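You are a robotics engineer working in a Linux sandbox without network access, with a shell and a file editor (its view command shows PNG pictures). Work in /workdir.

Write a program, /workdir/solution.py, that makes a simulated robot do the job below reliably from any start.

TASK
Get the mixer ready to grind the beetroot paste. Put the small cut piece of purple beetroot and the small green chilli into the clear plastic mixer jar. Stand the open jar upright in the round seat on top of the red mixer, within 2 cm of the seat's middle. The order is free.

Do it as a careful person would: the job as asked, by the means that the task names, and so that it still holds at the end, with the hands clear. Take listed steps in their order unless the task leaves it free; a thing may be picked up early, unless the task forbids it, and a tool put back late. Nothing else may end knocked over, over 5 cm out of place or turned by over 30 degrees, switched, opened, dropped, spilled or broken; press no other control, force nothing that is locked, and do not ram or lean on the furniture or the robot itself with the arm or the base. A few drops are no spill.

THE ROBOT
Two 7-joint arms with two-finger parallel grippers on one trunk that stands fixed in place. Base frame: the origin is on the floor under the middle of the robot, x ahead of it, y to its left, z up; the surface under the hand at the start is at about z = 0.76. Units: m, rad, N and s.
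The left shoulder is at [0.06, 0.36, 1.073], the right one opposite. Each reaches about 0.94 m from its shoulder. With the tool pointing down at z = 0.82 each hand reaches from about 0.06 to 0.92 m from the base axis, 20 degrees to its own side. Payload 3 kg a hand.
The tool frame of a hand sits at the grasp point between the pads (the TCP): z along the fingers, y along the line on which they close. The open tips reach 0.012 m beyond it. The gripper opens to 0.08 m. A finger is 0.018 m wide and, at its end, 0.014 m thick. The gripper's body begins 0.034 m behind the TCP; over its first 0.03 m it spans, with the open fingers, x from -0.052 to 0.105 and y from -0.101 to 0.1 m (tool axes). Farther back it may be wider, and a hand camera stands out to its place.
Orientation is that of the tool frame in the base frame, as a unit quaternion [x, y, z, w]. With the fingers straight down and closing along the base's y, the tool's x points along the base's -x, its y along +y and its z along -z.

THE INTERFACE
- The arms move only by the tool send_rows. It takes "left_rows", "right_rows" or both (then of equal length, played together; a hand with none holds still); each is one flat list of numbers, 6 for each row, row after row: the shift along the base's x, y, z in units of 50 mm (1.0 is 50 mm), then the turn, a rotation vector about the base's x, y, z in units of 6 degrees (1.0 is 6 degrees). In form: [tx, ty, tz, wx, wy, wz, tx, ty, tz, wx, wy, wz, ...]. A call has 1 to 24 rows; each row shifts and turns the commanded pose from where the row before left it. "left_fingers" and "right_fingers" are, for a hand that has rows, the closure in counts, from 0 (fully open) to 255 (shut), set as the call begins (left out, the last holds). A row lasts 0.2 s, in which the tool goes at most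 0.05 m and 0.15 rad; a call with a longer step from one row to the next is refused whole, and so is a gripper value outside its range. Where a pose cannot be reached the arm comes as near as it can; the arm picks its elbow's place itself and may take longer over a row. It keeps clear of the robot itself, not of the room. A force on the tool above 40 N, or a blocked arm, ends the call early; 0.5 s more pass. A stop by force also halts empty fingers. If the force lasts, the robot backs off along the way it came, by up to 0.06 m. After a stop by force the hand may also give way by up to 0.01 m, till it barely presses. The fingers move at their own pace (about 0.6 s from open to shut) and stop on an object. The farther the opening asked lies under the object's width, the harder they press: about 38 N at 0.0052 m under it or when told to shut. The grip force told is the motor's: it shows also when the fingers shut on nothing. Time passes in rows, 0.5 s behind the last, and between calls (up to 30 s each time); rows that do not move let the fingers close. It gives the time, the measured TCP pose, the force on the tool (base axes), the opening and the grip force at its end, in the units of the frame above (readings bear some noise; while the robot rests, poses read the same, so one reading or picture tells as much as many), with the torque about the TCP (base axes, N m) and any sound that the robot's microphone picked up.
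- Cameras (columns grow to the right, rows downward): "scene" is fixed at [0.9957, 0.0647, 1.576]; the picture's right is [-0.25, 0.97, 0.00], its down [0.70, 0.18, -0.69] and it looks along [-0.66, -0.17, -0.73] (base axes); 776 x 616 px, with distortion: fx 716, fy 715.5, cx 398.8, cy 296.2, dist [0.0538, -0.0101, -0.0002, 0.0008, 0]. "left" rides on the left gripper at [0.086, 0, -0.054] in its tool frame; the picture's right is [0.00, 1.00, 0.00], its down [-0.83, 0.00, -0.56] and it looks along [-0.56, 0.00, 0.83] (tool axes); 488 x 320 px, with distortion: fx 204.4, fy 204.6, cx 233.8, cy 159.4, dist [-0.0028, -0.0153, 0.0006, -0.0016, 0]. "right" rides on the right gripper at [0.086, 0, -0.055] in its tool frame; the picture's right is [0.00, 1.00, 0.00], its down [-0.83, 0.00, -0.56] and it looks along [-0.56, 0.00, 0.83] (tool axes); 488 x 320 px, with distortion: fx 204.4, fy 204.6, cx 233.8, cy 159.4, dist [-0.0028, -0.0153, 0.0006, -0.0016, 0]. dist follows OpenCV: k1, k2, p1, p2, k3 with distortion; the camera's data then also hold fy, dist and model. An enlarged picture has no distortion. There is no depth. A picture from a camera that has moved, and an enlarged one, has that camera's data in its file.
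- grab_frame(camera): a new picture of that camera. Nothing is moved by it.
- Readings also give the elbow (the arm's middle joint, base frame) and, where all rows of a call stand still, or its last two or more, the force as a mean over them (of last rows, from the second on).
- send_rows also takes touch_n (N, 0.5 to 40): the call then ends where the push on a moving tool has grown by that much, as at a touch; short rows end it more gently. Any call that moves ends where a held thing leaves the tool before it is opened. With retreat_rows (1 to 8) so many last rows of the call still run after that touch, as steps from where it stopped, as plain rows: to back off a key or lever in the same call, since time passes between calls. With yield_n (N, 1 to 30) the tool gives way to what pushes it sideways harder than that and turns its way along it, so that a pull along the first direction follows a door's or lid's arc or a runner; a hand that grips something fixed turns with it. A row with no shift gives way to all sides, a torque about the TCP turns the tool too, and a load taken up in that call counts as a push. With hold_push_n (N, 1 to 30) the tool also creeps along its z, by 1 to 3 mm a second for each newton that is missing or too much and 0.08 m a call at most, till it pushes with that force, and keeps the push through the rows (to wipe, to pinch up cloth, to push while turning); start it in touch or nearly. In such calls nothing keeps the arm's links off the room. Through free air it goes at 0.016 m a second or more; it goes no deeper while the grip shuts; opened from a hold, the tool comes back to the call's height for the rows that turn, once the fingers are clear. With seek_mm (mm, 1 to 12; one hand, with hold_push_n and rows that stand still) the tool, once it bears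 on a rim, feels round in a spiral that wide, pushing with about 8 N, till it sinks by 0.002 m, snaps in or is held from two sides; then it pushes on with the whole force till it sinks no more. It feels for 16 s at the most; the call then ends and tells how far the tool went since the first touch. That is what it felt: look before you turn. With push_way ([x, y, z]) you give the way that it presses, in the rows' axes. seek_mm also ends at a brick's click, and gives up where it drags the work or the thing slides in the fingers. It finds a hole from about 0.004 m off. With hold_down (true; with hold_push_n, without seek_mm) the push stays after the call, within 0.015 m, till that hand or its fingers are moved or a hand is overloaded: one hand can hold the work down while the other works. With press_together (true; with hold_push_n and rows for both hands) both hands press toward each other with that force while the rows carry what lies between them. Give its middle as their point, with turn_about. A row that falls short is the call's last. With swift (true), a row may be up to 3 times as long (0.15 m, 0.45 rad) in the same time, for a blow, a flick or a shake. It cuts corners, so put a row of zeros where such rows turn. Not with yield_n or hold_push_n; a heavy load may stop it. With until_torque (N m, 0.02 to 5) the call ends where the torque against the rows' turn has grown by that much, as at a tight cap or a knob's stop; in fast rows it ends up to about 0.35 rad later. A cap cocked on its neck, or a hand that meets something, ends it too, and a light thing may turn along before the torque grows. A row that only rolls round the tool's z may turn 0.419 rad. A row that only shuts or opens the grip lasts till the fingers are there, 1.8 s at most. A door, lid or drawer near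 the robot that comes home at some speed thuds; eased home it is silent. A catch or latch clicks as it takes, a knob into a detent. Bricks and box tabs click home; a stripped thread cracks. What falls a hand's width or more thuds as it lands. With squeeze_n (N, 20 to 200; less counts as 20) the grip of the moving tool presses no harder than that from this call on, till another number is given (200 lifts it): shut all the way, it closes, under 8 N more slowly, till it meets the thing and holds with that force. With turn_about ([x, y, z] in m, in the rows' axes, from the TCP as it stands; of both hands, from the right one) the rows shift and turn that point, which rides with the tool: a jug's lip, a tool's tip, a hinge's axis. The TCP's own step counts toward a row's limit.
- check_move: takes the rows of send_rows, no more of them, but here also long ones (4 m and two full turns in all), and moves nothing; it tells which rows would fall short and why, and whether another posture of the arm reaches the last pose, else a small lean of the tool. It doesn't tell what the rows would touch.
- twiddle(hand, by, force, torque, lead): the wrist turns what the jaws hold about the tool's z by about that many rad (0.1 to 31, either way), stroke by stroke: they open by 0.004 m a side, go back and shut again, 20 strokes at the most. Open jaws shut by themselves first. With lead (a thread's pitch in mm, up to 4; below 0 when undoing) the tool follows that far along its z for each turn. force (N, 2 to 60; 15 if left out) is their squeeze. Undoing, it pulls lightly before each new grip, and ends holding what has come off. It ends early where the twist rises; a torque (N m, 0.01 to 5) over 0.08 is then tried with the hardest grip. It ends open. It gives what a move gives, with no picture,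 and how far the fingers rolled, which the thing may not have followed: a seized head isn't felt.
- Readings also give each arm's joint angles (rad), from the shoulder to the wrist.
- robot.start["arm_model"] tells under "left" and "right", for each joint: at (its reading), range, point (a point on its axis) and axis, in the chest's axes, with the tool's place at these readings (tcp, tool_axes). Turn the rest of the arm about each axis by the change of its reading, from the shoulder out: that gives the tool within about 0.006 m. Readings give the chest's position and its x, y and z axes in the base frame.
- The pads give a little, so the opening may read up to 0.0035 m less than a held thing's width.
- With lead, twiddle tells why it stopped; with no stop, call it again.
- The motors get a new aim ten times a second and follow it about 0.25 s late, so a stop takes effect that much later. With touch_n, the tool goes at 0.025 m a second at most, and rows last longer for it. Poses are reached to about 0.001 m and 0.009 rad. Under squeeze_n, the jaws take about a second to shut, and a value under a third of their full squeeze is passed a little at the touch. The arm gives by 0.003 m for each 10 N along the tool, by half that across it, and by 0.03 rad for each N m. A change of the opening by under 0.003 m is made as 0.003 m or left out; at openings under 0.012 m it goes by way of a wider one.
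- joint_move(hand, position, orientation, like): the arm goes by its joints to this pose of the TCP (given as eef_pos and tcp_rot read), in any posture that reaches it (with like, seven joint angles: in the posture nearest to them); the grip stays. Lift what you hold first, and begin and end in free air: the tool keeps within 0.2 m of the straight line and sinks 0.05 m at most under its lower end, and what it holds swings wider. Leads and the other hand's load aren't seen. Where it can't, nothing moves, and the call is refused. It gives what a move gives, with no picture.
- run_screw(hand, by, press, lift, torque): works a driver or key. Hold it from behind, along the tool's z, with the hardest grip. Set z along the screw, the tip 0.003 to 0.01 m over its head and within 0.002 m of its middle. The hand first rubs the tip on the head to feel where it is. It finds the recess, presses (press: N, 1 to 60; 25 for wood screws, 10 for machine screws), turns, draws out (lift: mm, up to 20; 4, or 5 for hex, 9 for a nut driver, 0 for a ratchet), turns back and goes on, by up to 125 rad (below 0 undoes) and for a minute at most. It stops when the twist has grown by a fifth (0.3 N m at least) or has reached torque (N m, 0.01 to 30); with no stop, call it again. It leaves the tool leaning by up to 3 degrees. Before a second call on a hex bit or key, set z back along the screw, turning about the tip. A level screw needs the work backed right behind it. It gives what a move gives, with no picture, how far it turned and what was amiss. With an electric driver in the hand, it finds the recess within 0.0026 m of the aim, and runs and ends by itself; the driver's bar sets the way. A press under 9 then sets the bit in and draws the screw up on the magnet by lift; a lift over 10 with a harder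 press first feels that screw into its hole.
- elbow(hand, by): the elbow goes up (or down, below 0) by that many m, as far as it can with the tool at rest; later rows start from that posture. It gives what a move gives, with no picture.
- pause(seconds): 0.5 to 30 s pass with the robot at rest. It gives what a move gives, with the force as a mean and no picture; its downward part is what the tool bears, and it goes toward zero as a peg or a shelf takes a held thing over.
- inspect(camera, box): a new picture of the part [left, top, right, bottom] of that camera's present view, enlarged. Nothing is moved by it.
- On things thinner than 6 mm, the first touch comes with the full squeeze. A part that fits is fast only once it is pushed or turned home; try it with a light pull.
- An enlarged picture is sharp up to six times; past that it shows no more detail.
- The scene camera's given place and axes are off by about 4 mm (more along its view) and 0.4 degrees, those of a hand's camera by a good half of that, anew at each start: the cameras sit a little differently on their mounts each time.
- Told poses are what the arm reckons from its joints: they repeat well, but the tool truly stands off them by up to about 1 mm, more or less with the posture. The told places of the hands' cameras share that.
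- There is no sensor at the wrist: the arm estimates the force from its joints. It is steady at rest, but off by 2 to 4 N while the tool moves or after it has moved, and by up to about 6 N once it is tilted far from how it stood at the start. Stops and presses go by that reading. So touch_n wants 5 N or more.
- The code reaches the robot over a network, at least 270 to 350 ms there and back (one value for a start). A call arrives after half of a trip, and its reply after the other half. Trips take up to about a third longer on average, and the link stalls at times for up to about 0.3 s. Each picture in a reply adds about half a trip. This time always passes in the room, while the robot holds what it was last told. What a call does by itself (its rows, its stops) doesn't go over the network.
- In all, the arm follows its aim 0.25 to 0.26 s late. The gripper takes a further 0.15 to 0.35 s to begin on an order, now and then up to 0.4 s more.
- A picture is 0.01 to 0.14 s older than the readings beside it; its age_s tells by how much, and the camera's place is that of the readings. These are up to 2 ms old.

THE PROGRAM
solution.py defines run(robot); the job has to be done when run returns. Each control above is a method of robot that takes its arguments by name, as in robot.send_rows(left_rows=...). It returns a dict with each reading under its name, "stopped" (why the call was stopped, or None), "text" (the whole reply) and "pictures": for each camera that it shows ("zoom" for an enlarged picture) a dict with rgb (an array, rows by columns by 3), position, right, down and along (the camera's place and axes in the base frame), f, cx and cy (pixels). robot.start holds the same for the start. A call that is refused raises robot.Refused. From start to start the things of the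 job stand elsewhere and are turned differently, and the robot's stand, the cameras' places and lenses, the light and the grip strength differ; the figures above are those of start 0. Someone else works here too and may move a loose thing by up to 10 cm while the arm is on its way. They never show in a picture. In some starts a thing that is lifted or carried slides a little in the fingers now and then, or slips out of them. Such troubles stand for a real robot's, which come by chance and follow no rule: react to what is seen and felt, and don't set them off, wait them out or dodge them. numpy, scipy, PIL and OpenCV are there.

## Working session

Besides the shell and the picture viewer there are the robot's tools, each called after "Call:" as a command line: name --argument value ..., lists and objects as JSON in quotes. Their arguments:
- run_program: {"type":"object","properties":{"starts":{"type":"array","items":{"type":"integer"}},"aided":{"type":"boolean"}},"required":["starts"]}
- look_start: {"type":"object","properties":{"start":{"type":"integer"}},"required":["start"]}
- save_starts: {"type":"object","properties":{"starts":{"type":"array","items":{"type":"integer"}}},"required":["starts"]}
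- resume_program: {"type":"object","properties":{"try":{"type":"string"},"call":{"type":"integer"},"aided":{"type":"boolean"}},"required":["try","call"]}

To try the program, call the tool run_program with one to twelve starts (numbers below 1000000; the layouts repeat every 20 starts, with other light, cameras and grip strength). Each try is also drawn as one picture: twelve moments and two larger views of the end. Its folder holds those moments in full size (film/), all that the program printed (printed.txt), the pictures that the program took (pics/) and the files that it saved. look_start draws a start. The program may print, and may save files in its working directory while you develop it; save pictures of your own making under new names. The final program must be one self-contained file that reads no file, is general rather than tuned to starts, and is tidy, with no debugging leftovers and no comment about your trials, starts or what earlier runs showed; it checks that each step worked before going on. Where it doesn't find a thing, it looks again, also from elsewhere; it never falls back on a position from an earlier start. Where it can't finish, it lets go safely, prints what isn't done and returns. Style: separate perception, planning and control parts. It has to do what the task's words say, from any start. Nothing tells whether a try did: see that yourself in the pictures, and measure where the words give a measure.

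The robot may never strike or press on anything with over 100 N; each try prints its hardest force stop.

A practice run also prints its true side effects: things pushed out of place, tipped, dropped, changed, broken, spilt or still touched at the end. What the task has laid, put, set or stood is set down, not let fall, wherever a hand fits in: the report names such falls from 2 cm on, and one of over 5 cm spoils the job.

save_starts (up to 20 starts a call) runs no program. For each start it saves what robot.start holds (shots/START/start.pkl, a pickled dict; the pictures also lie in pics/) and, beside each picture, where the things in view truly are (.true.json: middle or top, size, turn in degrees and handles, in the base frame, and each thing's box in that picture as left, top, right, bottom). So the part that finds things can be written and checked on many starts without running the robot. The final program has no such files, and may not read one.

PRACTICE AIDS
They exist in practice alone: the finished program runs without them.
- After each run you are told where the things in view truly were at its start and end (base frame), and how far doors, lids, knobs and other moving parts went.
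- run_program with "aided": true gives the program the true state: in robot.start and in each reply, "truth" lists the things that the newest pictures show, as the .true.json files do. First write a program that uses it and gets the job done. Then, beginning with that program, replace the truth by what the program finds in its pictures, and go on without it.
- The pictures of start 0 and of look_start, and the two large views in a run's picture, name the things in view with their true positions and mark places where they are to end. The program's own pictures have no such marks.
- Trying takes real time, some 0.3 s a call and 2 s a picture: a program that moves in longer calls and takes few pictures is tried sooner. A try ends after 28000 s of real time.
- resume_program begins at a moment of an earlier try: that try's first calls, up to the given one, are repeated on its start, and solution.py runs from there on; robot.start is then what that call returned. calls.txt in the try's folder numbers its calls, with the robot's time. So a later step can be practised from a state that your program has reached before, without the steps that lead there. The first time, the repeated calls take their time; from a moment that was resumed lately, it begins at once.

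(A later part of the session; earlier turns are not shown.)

View /workdir/out/fp.png

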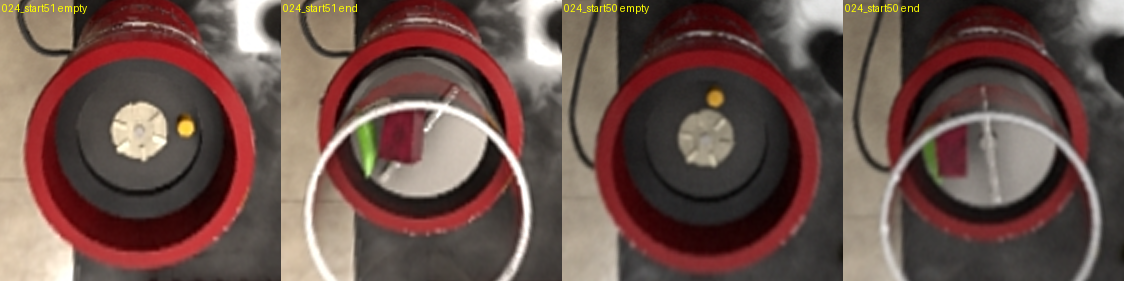

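Call:
run_program --starts '[56,57,58,59,60,61,62,63,71,2006,2013,2017]'

```text
start 56: the program ran to its end; ended at 233 s after 131 calls; force stops 0; side effects: none; picture: runs/025_start56/film.png
truly, at the start (base frame, m): beetroot piece middle [0.63, 0.2, 0.772], turned 90.0 degrees; mixer jar middle [0.449, 0.121, 0.802], turned -57.0 degrees; green chilli middle [0.632, 0.161, 0.768], turned 93.0 degrees; mixer seat top [0.559, -0.228, 0.91], turned -122.0 degrees; mixer safety pin middle [0.54, -0.216, 0.909], slid to -0.0 (shut 0.0, open 0.004); mixer drive coupling middle [0.559, -0.228, 0.907], turned to 0.0 degrees (shut 0.0, open 360.0); mini mixer middle [0.559, -0.228, 0.845], turned -122.0 degrees; banana leaf middle [0.759, 0.453, 0.95], its own corners [[0.82, 0.351, 0.954], [0.802, 0.564, 0.955], [0.698, 0.555, 0.959], [0.716, 0.342, 0.958]], 100% lying open; mixer knob middle [0.608, -0.259, 0.839], turned to 0.0 degrees (shut 0.0, open 60.0); white plate middle [0.785, 0.453, 0.944], turned 90.0 degrees; canister lid middle [0.66, -0.1, 0.832], turned 90.0 degrees; steel spoon middle [0.834, 0.379, 0.953], turned 92.0 degrees; mixer plug middle [0.405, -0.24, 0.794], turned 90.0 degrees; big burner knob middle [0.61, 0.453, 0.843], turned to 0.0 degrees (shut 0.0, open 160.0); steel canister middle [0.66, -0.1, 0.797], turned 90.0 degrees; mixer cord middle [0.551, -0.337, 0.792]
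truly, at the end (base frame, m): beetroot piece middle [0.561, -0.226, 0.938], turned -2.0 degrees; mixer jar middle [0.561, -0.228, 0.953], turned -57.0 degrees; green chilli middle [0.56, -0.253, 0.927], turned -5.0 degrees; mixer seat top [0.559, -0.228, 0.91], turned -122.0 degrees; mixer rotor middle [0.561, -0.228, 0.927], turned to 0.1 degrees (shut 0.0, open 360.0); batter tub middle [0.45, 0.5, 0.813], turned 90.0 degrees; big burner knob middle [0.61, 0.453, 0.843], turned to 0.0 degrees (shut 0.0, open 160.0); mixer jar lid middle [0.45, 0.3, 0.781], turned 90.0 degrees; mixer cord middle [0.551, -0.337, 0.792]; mixer plug middle [0.405, -0.24, 0.794], turned 90.0 degrees; mini mixer middle [0.559, -0.228, 0.845], turned -122.0 degrees; mixer knob middle [0.608, -0.259, 0.839], turned to 0.0 degrees (shut 0.0, open 60.0); banana leaf middle [0.759, 0.453, 0.95], its own corners [[0.82, 0.351, 0.954], [0.802, 0.564, 0.955], [0.698, 0.555, 0.959], [0.716, 0.342, 0.958]], 100% lying open; white plate middle [0.785, 0.453, 0.944], turned 90.0 degrees
truly, parts that move: mixer safety pin slides from 0 (shut) to 4 (open) mm: -0 at the start, -0 to 2.4 on the way, 2.4 at the end; mixer drive coupling turns from 0 (shut) to 360 (open) degrees: 0 at the start, 0 to 0 on the way, 0 at the end; mixer knob turns from 0 (shut) to 60 (open) degrees: 0 at the start, 0 to 0 on the way, 0 at the end; big burner knob turns from 0 (shut) to 160 (open) degrees: 0 at the start, 0 to 0 on the way, 0 at the end; mixer rotor turns from 0 (shut) to 360 (open) degrees: 0 at the start, 0 to 0.1 on the way, 0.1 at the end
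beetroot piece: it has moved; looking again
the beetroot piece is in the jar
the green chilli is in the jar
the jar stands in the mixer's seat
Done: the jar stands in the mixer's seat with the beetroot and the chilli in it

start 57: the program ran to its end; ended at 227 s after 128 calls; force stops 0; side effects: none; picture: runs/025_start57/film.png
truly, at the start (base frame, m): beetroot piece middle [0.68, 0.1, 0.772], turned 90.0 degrees; mixer jar middle [0.565, -0.101, 0.802], turned 10.0 degrees; green chilli middle [0.682, 0.06, 0.768], turned 93.0 degrees; mixer seat top [0.821, -0.331, 0.91], turned 92.0 degrees; mixer drive coupling middle [0.821, -0.331, 0.907], turned to 0.0 degrees (shut 0.0, open 360.0); banana leaf middle [0.809, 0.353, 0.95], its own corners [[0.871, 0.251, 0.954], [0.852, 0.464, 0.955], [0.748, 0.455, 0.959], [0.766, 0.242, 0.958]], 100% lying open; mixer plug middle [0.455, -0.34, 0.794], turned 90.0 degrees; mixer knob middle [0.763, -0.333, 0.839], turned to 0.0 degrees (shut 0.0, open 60.0); canister lid middle [0.71, -0.2, 0.832], turned 90.0 degrees; mixer safety pin middle [0.844, -0.33, 0.909], slid to -0.0 (shut 0.0, open 0.004); steel spoon middle [0.884, 0.278, 0.953], turned 92.0 degrees; white plate middle [0.835, 0.353, 0.944], turned 90.0 degrees; mixer cord middle [0.623, -0.297, 0.769]; big burner knob middle [0.66, 0.353, 0.843], turned to 0.0 degrees (shut 0.0, open 160.0); mini mixer middle [0.821, -0.331, 0.845], turned 92.0 degrees; steel canister middle [0.71, -0.2, 0.797], turned 90.0 degrees
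truly, at the end (base frame, m): beetroot piece middle [0.825, -0.348, 0.931], turned 6.0 degrees; mixer jar middle [0.823, -0.33, 0.953], turned 10.0 degrees; green chilli middle [0.831, -0.357, 0.928], turned 15.0 degrees; mixer seat top [0.821, -0.331, 0.91], turned 92.0 degrees; batter tub middle [0.5, 0.4, 0.813], turned 90.0 degrees; mixer plug middle [0.455, -0.34, 0.794], turned 90.0 degrees; big burner knob middle [0.66, 0.353, 0.843], turned to 0.0 degrees (shut 0.0, open 160.0); mixer jar lid middle [0.5, 0.2, 0.781], turned 90.0 degrees; banana leaf middle [0.809, 0.353, 0.95], its own corners [[0.871, 0.251, 0.954], [0.852, 0.464, 0.955], [0.748, 0.455, 0.959], [0.766, 0.242, 0.958]], 100% lying open; mixer cord middle [0.623, -0.297, 0.769]
truly, parts that move: mixer drive coupling turns from 0 (shut) to 360 (open) degrees: 0 at the start, 0 to 0 on the way, -0 at the end; mixer knob turns from 0 (shut) to 60 (open) degrees: 0 at the start, 0 to 0 on the way, 0 at the end; mixer safety pin slides from 0 (shut) to 4 (open) mm: -0 at the start, -0 to 2.4 on the way, 2.4 at the end; big burner knob turns from 0 (shut) to 160 (open) degrees: 0 at the start, 0 to 0 on the way, 0 at the end; mixer rotor turns from 0 (shut) to 360 (open) degrees: 0 at the start, 0 to 0 on the way, -0 at the end
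the beetroot piece is in the jar
green chilli: it has moved; looking again
the green chilli is in the jar
the jar stands in the mixer's seat
Done: the jar stands in the mixer's seat with the beetroot and the chilli in it

start 58: the program ran to its end; ended at 208 s after 115 calls; force stops 0; side effects: none; picture: runs/025_start58/film.png
truly, at the start (base frame, m): beetroot piece middle [0.68, 0.2, 0.772], turned 90.0 degrees; mixer jar middle [0.475, 0.026, 0.802], turned 57.0 degrees; green chilli middle [0.682, 0.16, 0.768], turned 93.0 degrees; mixer seat top [0.573, -0.257, 0.91], turned -35.0 degrees; mixer drive coupling middle [0.573, -0.257, 0.907], turned to 0.0 degrees (shut 0.0, open 360.0); mixer safety pin middle [0.56, -0.276, 0.909], slid to -0.0 (shut 0.0, open 0.004); mixer knob middle [0.606, -0.21, 0.839], turned to 0.0 degrees (shut 0.0, open 60.0); mini mixer middle [0.573, -0.257, 0.845], turned -35.0 degrees; banana leaf middle [0.809, 0.453, 0.95], its own corners [[0.871, 0.351, 0.954], [0.852, 0.564, 0.955], [0.748, 0.555, 0.959], [0.766, 0.342, 0.958]], 100% lying open; canister lid middle [0.71, -0.1, 0.832], turned 90.0 degrees; mixer plug middle [0.455, -0.24, 0.794], turned 90.0 degrees; white plate middle [0.835, 0.453, 0.944], turned 90.0 degrees; mixer cord middle [0.604, -0.148, 0.774]; big burner knob middle [0.66, 0.453, 0.843], turned to 0.0 degrees (shut 0.0, open 160.0); steel spoon middle [0.884, 0.378, 0.953], turned 92.0 degrees; steel canister middle [0.71, -0.1, 0.797], turned 90.0 degrees
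truly, at the end (base frame, m): beetroot piece middle [0.581, -0.26, 0.936], turned 1.0 degrees; mixer jar middle [0.574, -0.256, 0.953], turned 57.0 degrees; green chilli middle [0.583, -0.282, 0.927], turned 21.0 degrees; mixer seat top [0.573, -0.257, 0.91], turned -35.0 degrees; mixer rotor middle [0.574, -0.256, 0.927], turned to 0.0 degrees (shut 0.0, open 360.0); batter tub middle [0.5, 0.5, 0.813], turned 90.0 degrees; mini mixer middle [0.573, -0.257, 0.845], turned -35.0 degrees; big burner knob middle [0.66, 0.453, 0.843], turned to 0.0 degrees (shut 0.0, open 160.0); mixer plug middle [0.455, -0.24, 0.794], turned 90.0 degrees; mixer jar lid middle [0.5, 0.3, 0.781], turned 90.0 degrees; mixer knob middle [0.606, -0.21, 0.839], turned to 0.0 degrees (shut 0.0, open 60.0); banana leaf middle [0.809, 0.453, 0.95], its own corners [[0.871, 0.351, 0.954], [0.852, 0.564, 0.955], [0.748, 0.555, 0.959], [0.766, 0.342, 0.958]], 100% lying open
truly, parts that move: mixer drive coupling turns from 0 (shut) to 360 (open) degrees: 0 at the start, 0 to 0 on the way, 0 at the end; mixer safety pin slides from 0 (shut) to 4 (open) mm: -0 at the start, -0 to 2.4 on the way, 2.4 at the end; mixer knob turns from 0 (shut) to 60 (open) degrees: 0 at the start, 0 to 0 on the way, 0 at the end; big burner knob turns from 0 (shut) to 160 (open) degrees: 0 at the start, 0 to 0 on the way, 0 at the end; mixer rotor turns from 0 (shut) to 360 (open) degrees: 0 at the start, 0 to 0 on the way, 0 at the end
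the beetroot piece is in the jar
the green chilli is in the jar
the jar stands in the mixer's seat
Done: the jar stands in the mixer's seat with the beetroot and the chilli in it

start 59: the program ran to its end; ended at 233 s after 127 calls; force stops 0; side effects: none; picture: runs/025_start59/film.png
truly, at the start (base frame, m): beetroot piece middle [0.63, 0.15, 0.772], turned 90.0 degrees; mixer jar middle [0.418, -0.042, 0.802], turned -32.0 degrees; green chilli middle [0.632, 0.111, 0.768], turned 93.0 degrees; mixer seat top [0.813, -0.276, 0.91], turned 100.0 degrees; mixer drive coupling middle [0.813, -0.276, 0.907], turned to 0.0 degrees (shut 0.0, open 360.0); mixer knob middle [0.756, -0.285, 0.839], turned to 0.0 degrees (shut 0.0, open 60.0); banana leaf middle [0.759, 0.403, 0.95], its own corners [[0.82, 0.301, 0.954], [0.802, 0.514, 0.955], [0.698, 0.505, 0.959], [0.716, 0.292, 0.958]], 100% lying open; mixer safety pin middle [0.836, -0.272, 0.909], slid to -0.0 (shut 0.0, open 0.004); steel spoon middle [0.834, 0.329, 0.953], turned 92.0 degrees; canister lid middle [0.66, -0.15, 0.832], turned 90.0 degrees; white plate middle [0.785, 0.403, 0.944], turned 90.0 degrees; mixer cord middle [0.595, -0.259, 0.769]; mini mixer middle [0.813, -0.276, 0.845], turned 100.0 degrees; mixer plug middle [0.405, -0.29, 0.794], turned 90.0 degrees; big burner knob middle [0.61, 0.403, 0.843], turned to 0.0 degrees (shut 0.0, open 160.0); steel canister middle [0.66, -0.15, 0.797], turned 90.0 degrees
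truly, at the end (base frame, m): beetroot piece middle [0.82, -0.268, 0.935], turned -15.0 degrees; mixer jar middle [0.814, -0.276, 0.953], turned -32.0 degrees; green chilli middle [0.82, -0.301, 0.928], turned 3.0 degrees; mixer seat top [0.813, -0.276, 0.91], turned 100.0 degrees; batter tub middle [0.45, 0.45, 0.813], turned 90.0 degrees; big burner knob middle [0.61, 0.403, 0.843], turned to 0.0 degrees (shut 0.0, open 160.0); mixer plug middle [0.405, -0.29, 0.794], turned 90.0 degrees; banana leaf middle [0.759, 0.403, 0.95], its own corners [[0.82, 0.301, 0.954], [0.802, 0.514, 0.955], [0.698, 0.505, 0.959], [0.716, 0.292, 0.958]], 100% lying open; mixer jar lid middle [0.45, 0.25, 0.781], turned 90.0 degrees; white plate middle [0.785, 0.403, 0.944], turned 90.0 degrees; mixer cord middle [0.595, -0.259, 0.769]
truly, parts that move: mixer drive coupling turns from 0 (shut) to 360 (open) degrees: 0 at the start, 0 to 0 on the way, 0 at the end; mixer knob turns from 0 (shut) to 60 (open) degrees: 0 at the start, 0 to 0 on the way, 0 at the end; mixer safety pin slides from 0 (shut) to 4 (open) mm: -0 at the start, -0 to 2.4 on the way, 2.4 at the end; big burner knob turns from 0 (shut) to 160 (open) degrees: 0 at the start, 0 to 0 on the way, 0 at the end; mixer rotor turns from 0 (shut) to 360 (open) degrees: 0 at the start, 0 to 0.1 on the way, 0.1 at the end
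the beetroot piece is in the jar
green chilli: it has moved; looking again
the green chilli is in the jar
the jar stands in the mixer's seat
Done: the jar stands in the mixer's seat with the beetroot and the chilli in it

start 60: the program ran to its end; ended at 208 s after 117 calls; force stops 0; side effects: none; picture: runs/025_start60/film.png
truly, at the start (base frame, m): beetroot piece middle [0.58, 0.2, 0.772], turned 90.0 degrees; mixer jar middle [0.383, 0.015, 0.802], turned 34.0 degrees; green chilli middle [0.582, 0.16, 0.768], turned 93.0 degrees; mixer seat top [0.626, -0.253, 0.91], turned 177.0 degrees; mixer safety pin middle [0.627, -0.23, 0.909], slid to -0.0 (shut 0.0, open 0.004); mixer drive coupling middle [0.626, -0.253, 0.907], turned to 0.0 degrees (shut 0.0, open 360.0); banana leaf middle [0.709, 0.453, 0.95], its own corners [[0.77, 0.351, 0.954], [0.752, 0.564, 0.955], [0.648, 0.555, 0.959], [0.666, 0.342, 0.958]], 100% lying open; big burner knob middle [0.56, 0.453, 0.843], turned to 0.0 degrees (shut 0.0, open 160.0); white plate middle [0.735, 0.453, 0.944], turned 90.0 degrees; steel spoon middle [0.784, 0.379, 0.953], turned 92.0 degrees; canister lid middle [0.61, -0.1, 0.832], turned 90.0 degrees; mini mixer middle [0.626, -0.253, 0.845], turned 177.0 degrees; mixer jar lid middle [0.4, 0.3, 0.781], turned 90.0 degrees; mixer knob middle [0.623, -0.31, 0.839], turned to 0.0 degrees (shut 0.0, open 60.0); batter tub middle [0.4, 0.5, 0.813], turned 90.0 degrees; small steel plate middle [0.58, 0.17, 0.769], turned 90.0 degrees
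truly, at the end (base frame, m): beetroot piece middle [0.628, -0.25, 0.938], turned 1.0 degrees; mixer jar middle [0.628, -0.251, 0.953], turned 34.0 degrees; green chilli middle [0.629, -0.281, 0.927], turned -1.0 degrees; mixer seat top [0.626, -0.253, 0.91], turned 177.0 degrees; big burner knob middle [0.56, 0.453, 0.843], turned to 0.0 degrees (shut 0.0, open 160.0); mixer rotor middle [0.628, -0.251, 0.927], turned to -0.0 degrees (shut 0.0, open 360.0); batter tub middle [0.4, 0.5, 0.813], turned 90.0 degrees; banana leaf middle [0.709, 0.453, 0.95], its own corners [[0.77, 0.351, 0.954], [0.752, 0.564, 0.955], [0.648, 0.555, 0.959], [0.666, 0.342, 0.958]], 100% lying open; white plate middle [0.735, 0.453, 0.944], turned 90.0 degrees; mixer jar lid middle [0.4, 0.3, 0.781], turned 90.0 degrees; mixer knob middle [0.623, -0.31, 0.839], turned to 0.0 degrees (shut 0.0, open 60.0); mixer plug middle [0.355, -0.24, 0.794], turned 90.0 degrees; mini mixer middle [0.626, -0.253, 0.845], turned 177.0 degrees; mixer cord middle [0.518, -0.279, 0.771]; steel spoon middle [0.784, 0.379, 0.953], turned 92.0 degrees
truly, parts that move: mixer safety pin slides from 0 (shut) to 4 (open) mm: -0 at the start, -0 to 2.4 on the way, 2.4 at the end; mixer drive coupling turns from 0 (shut) to 360 (open) degrees: 0 at the start, 0 to 0 on the way, 0 at the end; big burner knob turns from 0 (shut) to 160 (open) degrees: 0 at the start, 0 to 0 on the way, 0 at the end; mixer knob turns from 0 (shut) to 60 (open) degrees: 0 at the start, 0 to 0 on the way, 0 at the end; mixer rotor turns from 0 (shut) to 360 (open) degrees: 0 at the start, 0 to 0 on the way, -0 at the end
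the beetroot piece is in the jar
the green chilli is in the jar
the jar stands in the mixer's seat
Done: the jar stands in the mixer's seat with the beetroot and the chilli in it

start 61: the program ran to its end; ended at 212 s after 116 calls; force stops 0; side effects: none; picture: runs/025_start61/film.png
truly, at the start (base frame, m): beetroot piece middle [0.63, 0.15, 0.772], turned 90.0 degrees; mixer jar middle [0.453, -0.079, 0.802], turned 68.0 degrees; green chilli middle [0.632, 0.111, 0.768], turned 93.0 degrees; mixer seat top [0.647, -0.288, 0.91], turned -16.0 degrees; mixer drive coupling middle [0.647, -0.288, 0.907], turned to 0.0 degrees (shut 0.0, open 360.0); mixer safety pin middle [0.641, -0.31, 0.909], slid to -0.0 (shut 0.0, open 0.004); mixer knob middle [0.663, -0.232, 0.839], turned to 0.0 degrees (shut 0.0, open 60.0); mini mixer middle [0.647, -0.288, 0.845], turned -16.0 degrees; canister lid middle [0.66, -0.15, 0.832], turned 90.0 degrees; banana leaf middle [0.759, 0.403, 0.95], its own corners [[0.82, 0.301, 0.954], [0.802, 0.514, 0.955], [0.698, 0.505, 0.959], [0.716, 0.292, 0.958]], 100% lying open; steel spoon middle [0.834, 0.329, 0.953], turned 92.0 degrees; white plate middle [0.785, 0.403, 0.944], turned 90.0 degrees; big burner knob middle [0.61, 0.403, 0.843], turned to 0.0 degrees (shut 0.0, open 160.0); steel canister middle [0.66, -0.15, 0.797], turned 90.0 degrees; mixer cord middle [0.557, -0.21, 0.769]; mixer plug middle [0.405, -0.29, 0.794], turned 90.0 degrees
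truly, at the end (base frame, m): beetroot piece middle [0.641, -0.286, 0.937], turned -2.0 degrees; mixer jar middle [0.647, -0.287, 0.953], turned 68.0 degrees; green chilli middle [0.623, -0.285, 0.938], turned 15.0 degrees; mixer seat top [0.647, -0.288, 0.91], turned -16.0 degrees; batter tub middle [0.45, 0.45, 0.813], turned 90.0 degrees; mixer rotor middle [0.647, -0.287, 0.927], turned to 0.1 degrees (shut 0.0, open 360.0); big burner knob middle [0.61, 0.403, 0.843], turned to 0.0 degrees (shut 0.0, open 160.0); mixer plug middle [0.405, -0.29, 0.794], turned 90.0 degrees; banana leaf middle [0.759, 0.403, 0.95], its own corners [[0.82, 0.301, 0.954], [0.802, 0.514, 0.955], [0.698, 0.505, 0.959], [0.716, 0.292, 0.958]], 100% lying open; mixer jar lid middle [0.45, 0.25, 0.781], turned 90.0 degrees; mini mixer middle [0.647, -0.288, 0.845], turned -16.0 degrees; white plate middle [0.785, 0.403, 0.944], turned 90.0 degrees; mixer knob middle [0.663, -0.232, 0.839], turned to 0.0 degrees (shut 0.0, open 60.0); mixer cord middle [0.557, -0.21, 0.769]
truly, parts that move: mixer drive coupling turns from 0 (shut) to 360 (open) degrees: 0 at the start, 0 to 0 on the way, 0 at the end; mixer safety pin slides from 0 (shut) to 4 (open) mm: -0 at the start, -0 to 2.4 on the way, 2.4 at the end; mixer knob turns from 0 (shut) to 60 (open) degrees: 0 at the start, 0 to 0 on the way, 0 at the end; big burner knob turns from 0 (shut) to 160 (open) degrees: 0 at the start, 0 to 0 on the way, 0 at the end; mixer rotor turns from 0 (shut) to 360 (open) degrees: 0 at the start, 0 to 0.1 on the way, 0.1 at the end
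the beetroot piece is in the jar
the green chilli is in the jar
the jar stands in the mixer's seat
Done: the jar stands in the mixer's seat with the beetroot and the chilli in it

start 62: the program ran to its end; ended at 235 s after 140 calls; force stops 0; side effects: none; picture: runs/025_start62/film.png
truly, at the start (base frame, m): beetroot piece middle [0.68, 0.1, 0.772], turned 90.0 degrees; mixer jar middle [0.463, -0.049, 0.802], turned 177.0 degrees; green chilli middle [0.682, 0.061, 0.768], turned 93.0 degrees; mixer seat top [0.614, -0.321, 0.91], turned -84.0 degrees; mixer safety pin middle [0.591, -0.323, 0.909], slid to -0.0 (shut 0.0, open 0.004); mixer drive coupling middle [0.614, -0.321, 0.907], turned to 0.0 degrees (shut 0.0, open 360.0); mini mixer middle [0.614, -0.321, 0.845], turned -84.0 degrees; mixer plug middle [0.455, -0.34, 0.794], turned 90.0 degrees; mixer knob middle [0.672, -0.315, 0.839], turned to 0.0 degrees (shut 0.0, open 60.0); banana leaf middle [0.809, 0.353, 0.95], its own corners [[0.87, 0.252, 0.954], [0.852, 0.464, 0.955], [0.748, 0.455, 0.959], [0.766, 0.242, 0.958]], 100% lying open; canister lid middle [0.71, -0.2, 0.832], turned 90.0 degrees; mixer cord middle [0.609, -0.264, 0.771]; big burner knob middle [0.66, 0.353, 0.843], turned to 0.0 degrees (shut 0.0, open 160.0); white plate middle [0.835, 0.353, 0.944], turned 90.0 degrees; steel spoon middle [0.884, 0.279, 0.953], turned 92.0 degrees; mixer rotor middle [0.463, -0.049, 0.776], turned to 0.0 degrees (shut 0.0, open 360.0)
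truly, at the end (base frame, m): beetroot piece middle [0.619, -0.322, 0.938], turned 2.0 degrees; mixer jar middle [0.617, -0.321, 0.953], turned 178.0 degrees; green chilli middle [0.623, -0.322, 0.948], turned 0.0 degrees; mixer seat top [0.614, -0.321, 0.91], turned -84.0 degrees; mixer rotor middle [0.617, -0.321, 0.927], turned to 0.0 degrees (shut 0.0, open 360.0); batter tub middle [0.5, 0.4, 0.813], turned 90.0 degrees; mixer plug middle [0.455, -0.34, 0.794], turned 90.0 degrees; mini mixer middle [0.614, -0.321, 0.845], turned -84.0 degrees; big burner knob middle [0.66, 0.353, 0.843], turned to 0.0 degrees (shut 0.0, open 160.0); mixer knob middle [0.672, -0.315, 0.839], turned to 0.0 degrees (shut 0.0, open 60.0); mixer jar lid middle [0.5, 0.2, 0.781], turned 90.0 degrees; banana leaf middle [0.809, 0.353, 0.95], its own corners [[0.87, 0.252, 0.954], [0.852, 0.464, 0.955], [0.748, 0.455, 0.959], [0.766, 0.242, 0.958]], 100% lying open; mixer cord middle [0.609, -0.264, 0.771]
truly, parts that move: mixer safety pin slides from 0 (shut) to 4 (open) mm: -0 at the start, -0 to 2.4 on the way, 2.4 at the end; mixer drive coupling turns from 0 (shut) to 360 (open) degrees: 0 at the start, 0 to 0 on the way, 0 at the end; mixer knob turns from 0 (shut) to 60 (open) degrees: 0 at the start, 0 to 0 on the way, 0 at the end; big burner knob turns from 0 (shut) to 160 (open) degrees: 0 at the start, 0 to 0 on the way, 0 at the end; mixer rotor turns from 0 (shut) to 360 (open) degrees: 0 at the start, 0 to 0 on the way, 0 at the end
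the beetroot piece is in the jar
the green chilli is in the jar
mixer jar: it slipped out of the fingers
the jar stands in the mixer's seat
Done: the jar stands in the mixer's seat with the beetroot and the chilli in it

start 63: the program ran to its end; ended at 203 s after 116 calls; force stops 0; side effects: none; picture: runs/025_start63/film.png
truly, at the start (base frame, m): beetroot piece middle [0.68, 0.15, 0.772], turned 90.0 degrees; mixer jar middle [0.47, -0.083, 0.802], turned 176.0 degrees; green chilli middle [0.682, 0.111, 0.768], turned 93.0 degrees; mixer seat top [0.644, -0.314, 0.91], turned -176.0 degrees; mixer safety pin middle [0.643, -0.291, 0.909], slid to -0.0 (shut 0.0, open 0.004); mixer drive coupling middle [0.644, -0.314, 0.907], turned to 0.0 degrees (shut 0.0, open 360.0); mixer jar lid middle [0.5, 0.25, 0.781], turned 90.0 degrees; mini mixer middle [0.644, -0.314, 0.845], turned -176.0 degrees; big burner knob middle [0.66, 0.403, 0.843], turned to 0.0 degrees (shut 0.0, open 160.0); mixer plug middle [0.455, -0.29, 0.794], turned 90.0 degrees; small steel plate middle [0.68, 0.12, 0.769], turned 90.0 degrees; mixer knob middle [0.648, -0.371, 0.839], turned to 0.0 degrees (shut 0.0, open 60.0); canister lid middle [0.71, -0.15, 0.832], turned 90.0 degrees; banana leaf middle [0.809, 0.403, 0.95], its own corners [[0.87, 0.302, 0.954], [0.852, 0.514, 0.955], [0.748, 0.505, 0.959], [0.766, 0.292, 0.958]], 100% lying open; mixer cord middle [0.572, -0.318, 0.79]; batter tub middle [0.5, 0.45, 0.813], turned 90.0 degrees
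truly, at the end (base frame, m): beetroot piece middle [0.646, -0.312, 0.938], turned -5.0 degrees; mixer jar middle [0.646, -0.313, 0.953], turned 177.0 degrees; green chilli middle [0.648, -0.312, 0.948], turned -2.0 degrees; mixer seat top [0.644, -0.314, 0.91], turned -176.0 degrees; mixer rotor middle [0.646, -0.313, 0.927], turned to -0.0 degrees (shut 0.0, open 360.0); batter tub middle [0.5, 0.45, 0.813], turned 90.0 degrees; mixer plug middle [0.455, -0.29, 0.794], turned 90.0 degrees; mixer knob middle [0.648, -0.371, 0.839], turned to 0.0 degrees (shut 0.0, open 60.0); big burner knob middle [0.66, 0.403, 0.843], turned to 0.0 degrees (shut 0.0, open 160.0); mini mixer middle [0.644, -0.314, 0.845], turned -176.0 degrees; mixer cord middle [0.572, -0.318, 0.79]; mixer jar lid middle [0.5, 0.25, 0.781], turned 90.0 degrees; banana leaf middle [0.809, 0.403, 0.95], its own corners [[0.87, 0.302, 0.954], [0.852, 0.514, 0.955], [0.748, 0.505, 0.959], [0.766, 0.292, 0.958]], 100% lying open
truly, parts that move: mixer safety pin slides from 0 (shut) to 4 (open) mm: -0 at the start, -0 to 2.4 on the way, 2.4 at the end; mixer drive coupling turns from 0 (shut) to 360 (open) degrees: 0 at the start, 0 to 0 on the way, 0 at the end; big burner knob turns from 0 (shut) to 160 (open) degrees: 0 at the start, 0 to 0 on the way, 0 at the end; mixer knob turns from 0 (shut) to 60 (open) degrees: 0 at the start, 0 to 0 on the way, 0 at the end; mixer rotor turns from 0 (shut) to 360 (open) degrees: 0 at the start, 0 to 0 on the way, -0 at the end
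the beetroot piece is in the jar
the green chilli is in the jar
the jar stands in the mixer's seat
Done: the jar stands in the mixer's seat with the beetroot and the chilli in it

start 71: the program ran to its end; ended at 207 s after 117 calls; force stops 0; side effects: none; picture: runs/025_start71/film.png
truly, at the start (base frame, m): beetroot piece middle [0.63, 0.15, 0.772], turned 90.0 degrees; mixer jar middle [0.406, -0.035, 0.802], turned -39.0 degrees; green chilli middle [0.632, 0.11, 0.768], turned 93.0 degrees; mixer seat top [0.678, -0.303, 0.91], turned -170.0 degrees; mixer drive coupling middle [0.678, -0.303, 0.907], turned to 0.0 degrees (shut 0.0, open 360.0); banana leaf middle [0.759, 0.403, 0.95], its own corners [[0.821, 0.301, 0.954], [0.802, 0.514, 0.955], [0.698, 0.505, 0.959], [0.716, 0.292, 0.958]], 100% lying open; white plate middle [0.785, 0.403, 0.944], turned 90.0 degrees; steel spoon middle [0.834, 0.328, 0.953], turned 92.0 degrees; big burner knob middle [0.61, 0.403, 0.843], turned to 0.0 degrees (shut 0.0, open 160.0); mini mixer middle [0.678, -0.303, 0.845], turned -170.0 degrees; canister lid middle [0.66, -0.15, 0.832], turned 90.0 degrees; mixer knob middle [0.688, -0.36, 0.839], turned to 0.0 degrees (shut 0.0, open 60.0); mixer jar lid middle [0.45, 0.25, 0.781], turned 90.0 degrees; small steel plate middle [0.63, 0.12, 0.769], turned 90.0 degrees; steel canister middle [0.66, -0.15, 0.797], turned 90.0 degrees; batter tub middle [0.45, 0.45, 0.813], turned 90.0 degrees
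truly, at the end (base frame, m): beetroot piece middle [0.682, -0.304, 0.938], turned -2.0 degrees; mixer jar middle [0.68, -0.304, 0.953], turned -38.0 degrees; green chilli middle [0.68, -0.305, 0.948], turned -2.0 degrees; mixer seat top [0.678, -0.303, 0.91], turned -170.0 degrees; batter tub middle [0.45, 0.45, 0.813], turned 90.0 degrees; big burner knob middle [0.61, 0.403, 0.843], turned to 0.0 degrees (shut 0.0, open 160.0); mixer rotor middle [0.68, -0.304, 0.927], turned to -0.0 degrees (shut 0.0, open 360.0); mixer plug middle [0.405, -0.29, 0.794], turned 90.0 degrees; banana leaf middle [0.759, 0.403, 0.95], its own corners [[0.821, 0.301, 0.954], [0.802, 0.514, 0.955], [0.698, 0.505, 0.959], [0.716, 0.292, 0.958]], 100% lying open; mixer jar lid middle [0.45, 0.25, 0.781], turned 90.0 degrees; mixer knob middle [0.688, -0.36, 0.839], turned to 0.0 degrees (shut 0.0, open 60.0); mixer cord middle [0.572, -0.335, 0.772]; mini mixer middle [0.678, -0.303, 0.845], turned -170.0 degrees; white plate middle [0.785, 0.403, 0.944], turned 90.0 degrees
truly, parts that move: mixer drive coupling turns from 0 (shut) to 360 (open) degrees: 0 at the start, 0 to 0 on the way, 0 at the end; big burner knob turns from 0 (shut) to 160 (open) degrees: 0 at the start, 0 to 0 on the way, 0 at the end; mixer knob turns from 0 (shut) to 60 (open) degrees: 0 at the start, 0 to 0 on the way, 0 at the end; mixer rotor turns from 0 (shut) to 360 (open) degrees: 0 at the start, 0 to 0 on the way, -0 at the end; mixer safety pin slides from 0 (shut) to 4 (open) mm: -0 at the start, -0 to -0 on the way, -0 at the end
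the beetroot piece is in the jar
the green chilli is in the jar
the jar stands in the mixer's seat
Done: the jar stands in the mixer's seat with the beetroot and the chilli in it

start 2006: the program ran to its end; ended at 208 s after 119 calls; force stops 0; side effects: none; picture: runs/025_start2006/film.png
truly, at the start (base frame, m): beetroot piece middle [0.58, 0.15, 0.772], turned 90.0 degrees; mixer jar middle [0.301, -0.009, 0.802], turned 177.0 degrees; green chilli middle [0.582, 0.11, 0.768], turned 93.0 degrees; mixer seat top [0.553, -0.298, 0.91], turned 76.0 degrees; banana leaf middle [0.709, 0.403, 0.95], its own corners [[0.771, 0.301, 0.954], [0.752, 0.514, 0.955], [0.648, 0.505, 0.959], [0.666, 0.292, 0.958]], 100% lying open; steel spoon middle [0.784, 0.328, 0.953], turned 92.0 degrees; white plate middle [0.735, 0.403, 0.944], turned 90.0 degrees; mixer drive coupling middle [0.553, -0.298, 0.907], turned to 0.0 degrees (shut 0.0, open 360.0); mixer safety pin middle [0.575, -0.303, 0.909], slid to -0.0 (shut 0.0, open 0.004); big burner knob middle [0.56, 0.403, 0.843], turned to 0.0 degrees (shut 0.0, open 160.0); mixer knob middle [0.497, -0.284, 0.839], turned to 0.0 degrees (shut 0.0, open 60.0); mini mixer middle [0.553, -0.298, 0.845], turned 76.0 degrees; canister lid middle [0.61, -0.15, 0.832], turned 90.0 degrees; steel canister middle [0.61, -0.15, 0.797], turned 90.0 degrees; beetroot idli middle [0.824, 0.532, 0.91]; beetroot idli middle [0.764, 0.574, 0.91]
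truly, at the end (base frame, m): beetroot piece middle [0.553, -0.315, 0.931], turned -5.0 degrees; mixer jar middle [0.554, -0.298, 0.953], turned 177.0 degrees; green chilli middle [0.552, -0.325, 0.928], turned 5.0 degrees; mixer seat top [0.553, -0.298, 0.91], turned 76.0 degrees; mixer rotor middle [0.554, -0.298, 0.927], turned to 0.0 degrees (shut 0.0, open 360.0); big burner knob middle [0.56, 0.403, 0.843], turned to 0.0 degrees (shut 0.0, open 160.0); mixer knob middle [0.497, -0.284, 0.839], turned to 0.0 degrees (shut 0.0, open 60.0); batter tub middle [0.4, 0.45, 0.813], turned 90.0 degrees; banana leaf middle [0.709, 0.403, 0.95], its own corners [[0.771, 0.301, 0.954], [0.752, 0.514, 0.955], [0.648, 0.505, 0.959], [0.666, 0.292, 0.958]], 100% lying open; mini mixer middle [0.553, -0.298, 0.845], turned 76.0 degrees; mixer plug middle [0.355, -0.29, 0.794], turned 90.0 degrees; white plate middle [0.735, 0.403, 0.944], turned 90.0 degrees; mixer jar lid middle [0.4, 0.25, 0.781], turned 90.0 degrees; steel spoon middle [0.784, 0.328, 0.953], turned 92.0 degrees; mixer cord middle [0.428, -0.225, 0.771]; canister lid middle [0.61, -0.15, 0.832], turned 90.0 degrees
truly, parts that move: mixer drive coupling turns from 0 (shut) to 360 (open) degrees: 0 at the start, 0 to 0 on the way, 0 at the end; mixer safety pin slides from 0 (shut) to 4 (open) mm: -0 at the start, -0 to 2.4 on the way, 2.4 at the end; big burner knob turns from 0 (shut) to 160 (open) degrees: 0 at the start, 0 to 0 on the way, 0 at the end; mixer knob turns from 0 (shut) to 60 (open) degrees: 0 at the start, 0 to 0 on the way, 0 at the end; mixer rotor turns from 0 (shut) to 360 (open) degrees: 0 at the start, 0 to 0 on the way, 0 at the end
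the beetroot piece is in the jar
the green chilli is in the jar
the jar stands in the mixer's seat
Done: the jar stands in the mixer's seat with the beetroot and the chilli in it

start 2013: the program ran to its end; ended at 218 s after 122 calls; force stops 0; side effects: none; picture: runs/025_start2013/film.png
truly, at the start (base frame, m): beetroot piece middle [0.58, 0.15, 0.772], turned 90.0 degrees; mixer jar middle [0.336, 0.022, 0.802], turned -106.0 degrees; green chilli middle [0.582, 0.11, 0.768], turned 93.0 degrees; mixer seat top [0.753, -0.317, 0.912], turned -73.0 degrees; banana leaf middle [0.709, 0.403, 0.95], its own corners [[0.771, 0.301, 0.954], [0.752, 0.514, 0.955], [0.648, 0.505, 0.959], [0.666, 0.292, 0.958]], 100% lying open; steel spoon middle [0.784, 0.328, 0.953], turned 92.0 degrees; white plate middle [0.735, 0.403, 0.944], turned 90.0 degrees; mixer safety pin middle [0.731, -0.324, 0.91], slid to -0.0 (shut 0.0, open 0.004); mixer drive coupling middle [0.753, -0.317, 0.908], turned to 0.0 degrees (shut 0.0, open 360.0); canister lid middle [0.61, -0.15, 0.832], turned 90.0 degrees; big burner knob middle [0.56, 0.403, 0.843], turned to 0.0 degrees (shut 0.0, open 160.0); mini mixer middle [0.752, -0.315, 0.847], turned -73.0 degrees; mixer cord middle [0.604, -0.276, 0.773]; steel canister middle [0.61, -0.15, 0.797], turned 90.0 degrees; mixer plug middle [0.355, -0.29, 0.794], turned 90.0 degrees
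truly, at the end (base frame, m): beetroot piece middle [0.755, -0.319, 0.939], turned 0.0 degrees; mixer jar middle [0.757, -0.319, 0.955], turned -106.0 degrees; green chilli middle [0.761, -0.347, 0.93], turned 10.0 degrees; mixer seat top [0.753, -0.317, 0.912], turned -73.0 degrees; big burner knob middle [0.56, 0.403, 0.843], turned to 0.0 degrees (shut 0.0, open 160.0); batter tub middle [0.4, 0.45, 0.813], turned 90.0 degrees; banana leaf middle [0.709, 0.403, 0.95], its own corners [[0.771, 0.301, 0.954], [0.752, 0.514, 0.955], [0.648, 0.505, 0.959], [0.666, 0.292, 0.958]], 100% lying open; mixer plug middle [0.355, -0.29, 0.794], turned 90.0 degrees; white plate middle [0.735, 0.403, 0.944], turned 90.0 degrees; mixer jar lid middle [0.4, 0.25, 0.781], turned 90.0 degrees; mixer rotor middle [0.756, -0.318, 0.928], turned to -0.4 degrees (shut 0.0, open 360.0); steel spoon middle [0.784, 0.328, 0.953], turned 92.0 degrees; mixer cord middle [0.604, -0.276, 0.773]; canister lid middle [0.61, -0.15, 0.832], turned 90.0 degrees
truly, parts that move: mixer safety pin slides from 0 (shut) to 4 (open) mm: -0 at the start, -0 to 2.4 on the way, 2.4 at the end; mixer drive coupling turns from 0 (shut) to 360 (open) degrees: 0 at the start, 0 to 0 on the way, 0 at the end; big burner knob turns from 0 (shut) to 160 (open) degrees: 0 at the start, 0 to 0 on the way, 0 at the end; mixer rotor turns from 0 (shut) to 360 (open) degrees: 0 at the start, -0.4 to 0 on the way, -0.4 at the end; mixer knob turns from 0 (shut) to 60 (open) degrees: 0 at the start, 0 to 0 on the way, 0 at the end
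the beetroot piece is in the jar
the green chilli is in the jar
the jar stands in the mixer's seat
Done: the jar stands in the mixer's seat with the beetroot and the chilli in it

start 2017: the program ran to its end; ended at 295 s after 175 calls; force stops 0; side effects: none; picture: runs/025_start2017/film.png
truly, at the start (base frame, m): beetroot piece middle [0.68, 0.1, 0.772], turned 90.0 degrees; mixer jar middle [0.565, -0.101, 0.802], turned 10.0 degrees; green chilli middle [0.682, 0.061, 0.768], turned 93.0 degrees; mixer seat top [0.821, -0.331, 0.91], turned 92.0 degrees; banana leaf middle [0.809, 0.353, 0.95], its own corners [[0.87, 0.252, 0.954], [0.852, 0.464, 0.955], [0.748, 0.455, 0.959], [0.766, 0.242, 0.958]], 100% lying open; white plate middle [0.835, 0.353, 0.944], turned 90.0 degrees; steel spoon middle [0.884, 0.279, 0.953], turned 92.0 degrees; mixer drive coupling middle [0.821, -0.331, 0.907], turned to 0.0 degrees (shut 0.0, open 360.0); big burner knob middle [0.66, 0.353, 0.843], turned to 0.0 degrees (shut 0.0, open 160.0); mixer safety pin middle [0.844, -0.33, 0.909], slid to -0.0 (shut 0.0, open 0.004); mixer knob middle [0.763, -0.332, 0.839], turned to 0.0 degrees (shut 0.0, open 60.0); canister lid middle [0.71, -0.2, 0.832], turned 90.0 degrees; mixer plug middle [0.455, -0.34, 0.794], turned 90.0 degrees; mixer cord middle [0.623, -0.297, 0.769]; mini mixer middle [0.821, -0.331, 0.845], turned 92.0 degrees; steel canister middle [0.71, -0.2, 0.797], turned 90.0 degrees
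truly, at the end (base frame, m): beetroot piece middle [0.83, -0.345, 0.931], turned 4.0 degrees; mixer jar middle [0.821, -0.331, 0.953], turned 14.0 degrees; green chilli middle [0.837, -0.357, 0.927], turned 29.0 degrees; mixer seat top [0.821, -0.331, 0.91], turned 92.0 degrees; batter tub middle [0.5, 0.4, 0.813], turned 90.0 degrees; mixer plug middle [0.455, -0.34, 0.794], turned 90.0 degrees; big burner knob middle [0.66, 0.353, 0.843], turned to 0.0 degrees (shut 0.0, open 160.0); mixer jar lid middle [0.5, 0.2, 0.781], turned 90.0 degrees; banana leaf middle [0.809, 0.353, 0.95], its own corners [[0.87, 0.252, 0.954], [0.852, 0.464, 0.955], [0.748, 0.455, 0.959], [0.766, 0.242, 0.958]], 100% lying open; mixer cord middle [0.623, -0.297, 0.769]
truly, parts that move: mixer drive coupling turns from 0 (shut) to 360 (open) degrees: 0 at the start, 0 to 0 on the way, 0 at the end; big burner knob turns from 0 (shut) to 160 (open) degrees: 0 at the start, 0 to 0 on the way, 0 at the end; mixer safety pin slides from 0 (shut) to 4 (open) mm: -0 at the start, -0 to 2.4 on the way, 2.4 at the end; mixer knob turns from 0 (shut) to 60 (open) degrees: 0 at the start, 0 to 0 on the way, 0 at the end; mixer rotor turns from 0 (shut) to 360 (open) degrees: 0 at the start, 0 to 0 on the way, 0 at the end
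the beetroot piece is in the jar
green chilli: it has moved; looking again
the green chilli is in the jar
mixer jar: it slipped out of the fingers
mixer jar: it slipped out of the fingers
the jar stands in the mixer's seat
Done: the jar stands in the mixer's seat with the beetroot and the chilli in it
```

```bash
cd /workdir && md5sum solution.py && wc -l solution.py && python3 -c "import ast;ast.parse(open('solution.py').read());print('ok')" && grep -nE "open\(|pickle|imwrite|np\.load|np\.save|truth" solution.py | head; ls runs | tail -30
```

```text
6e46b175d8d593b2b76f994d76525caf  solution.py
1467 solution.py
ok
017_start41
017_start42
017_start43
023_start1053
023_start1067
023_start34
024_start44
024_start45
024_start46
024_start47
024_start48
024_start49
024_start50
024_start51
024_start52
024_start53
024_start54
024_start55
025_start2006
025_start2013
025_start2017
025_start56
025_start57
025_start58
025_start59
025_start60
025_start61
025_start62
025_start63
025_start71
```

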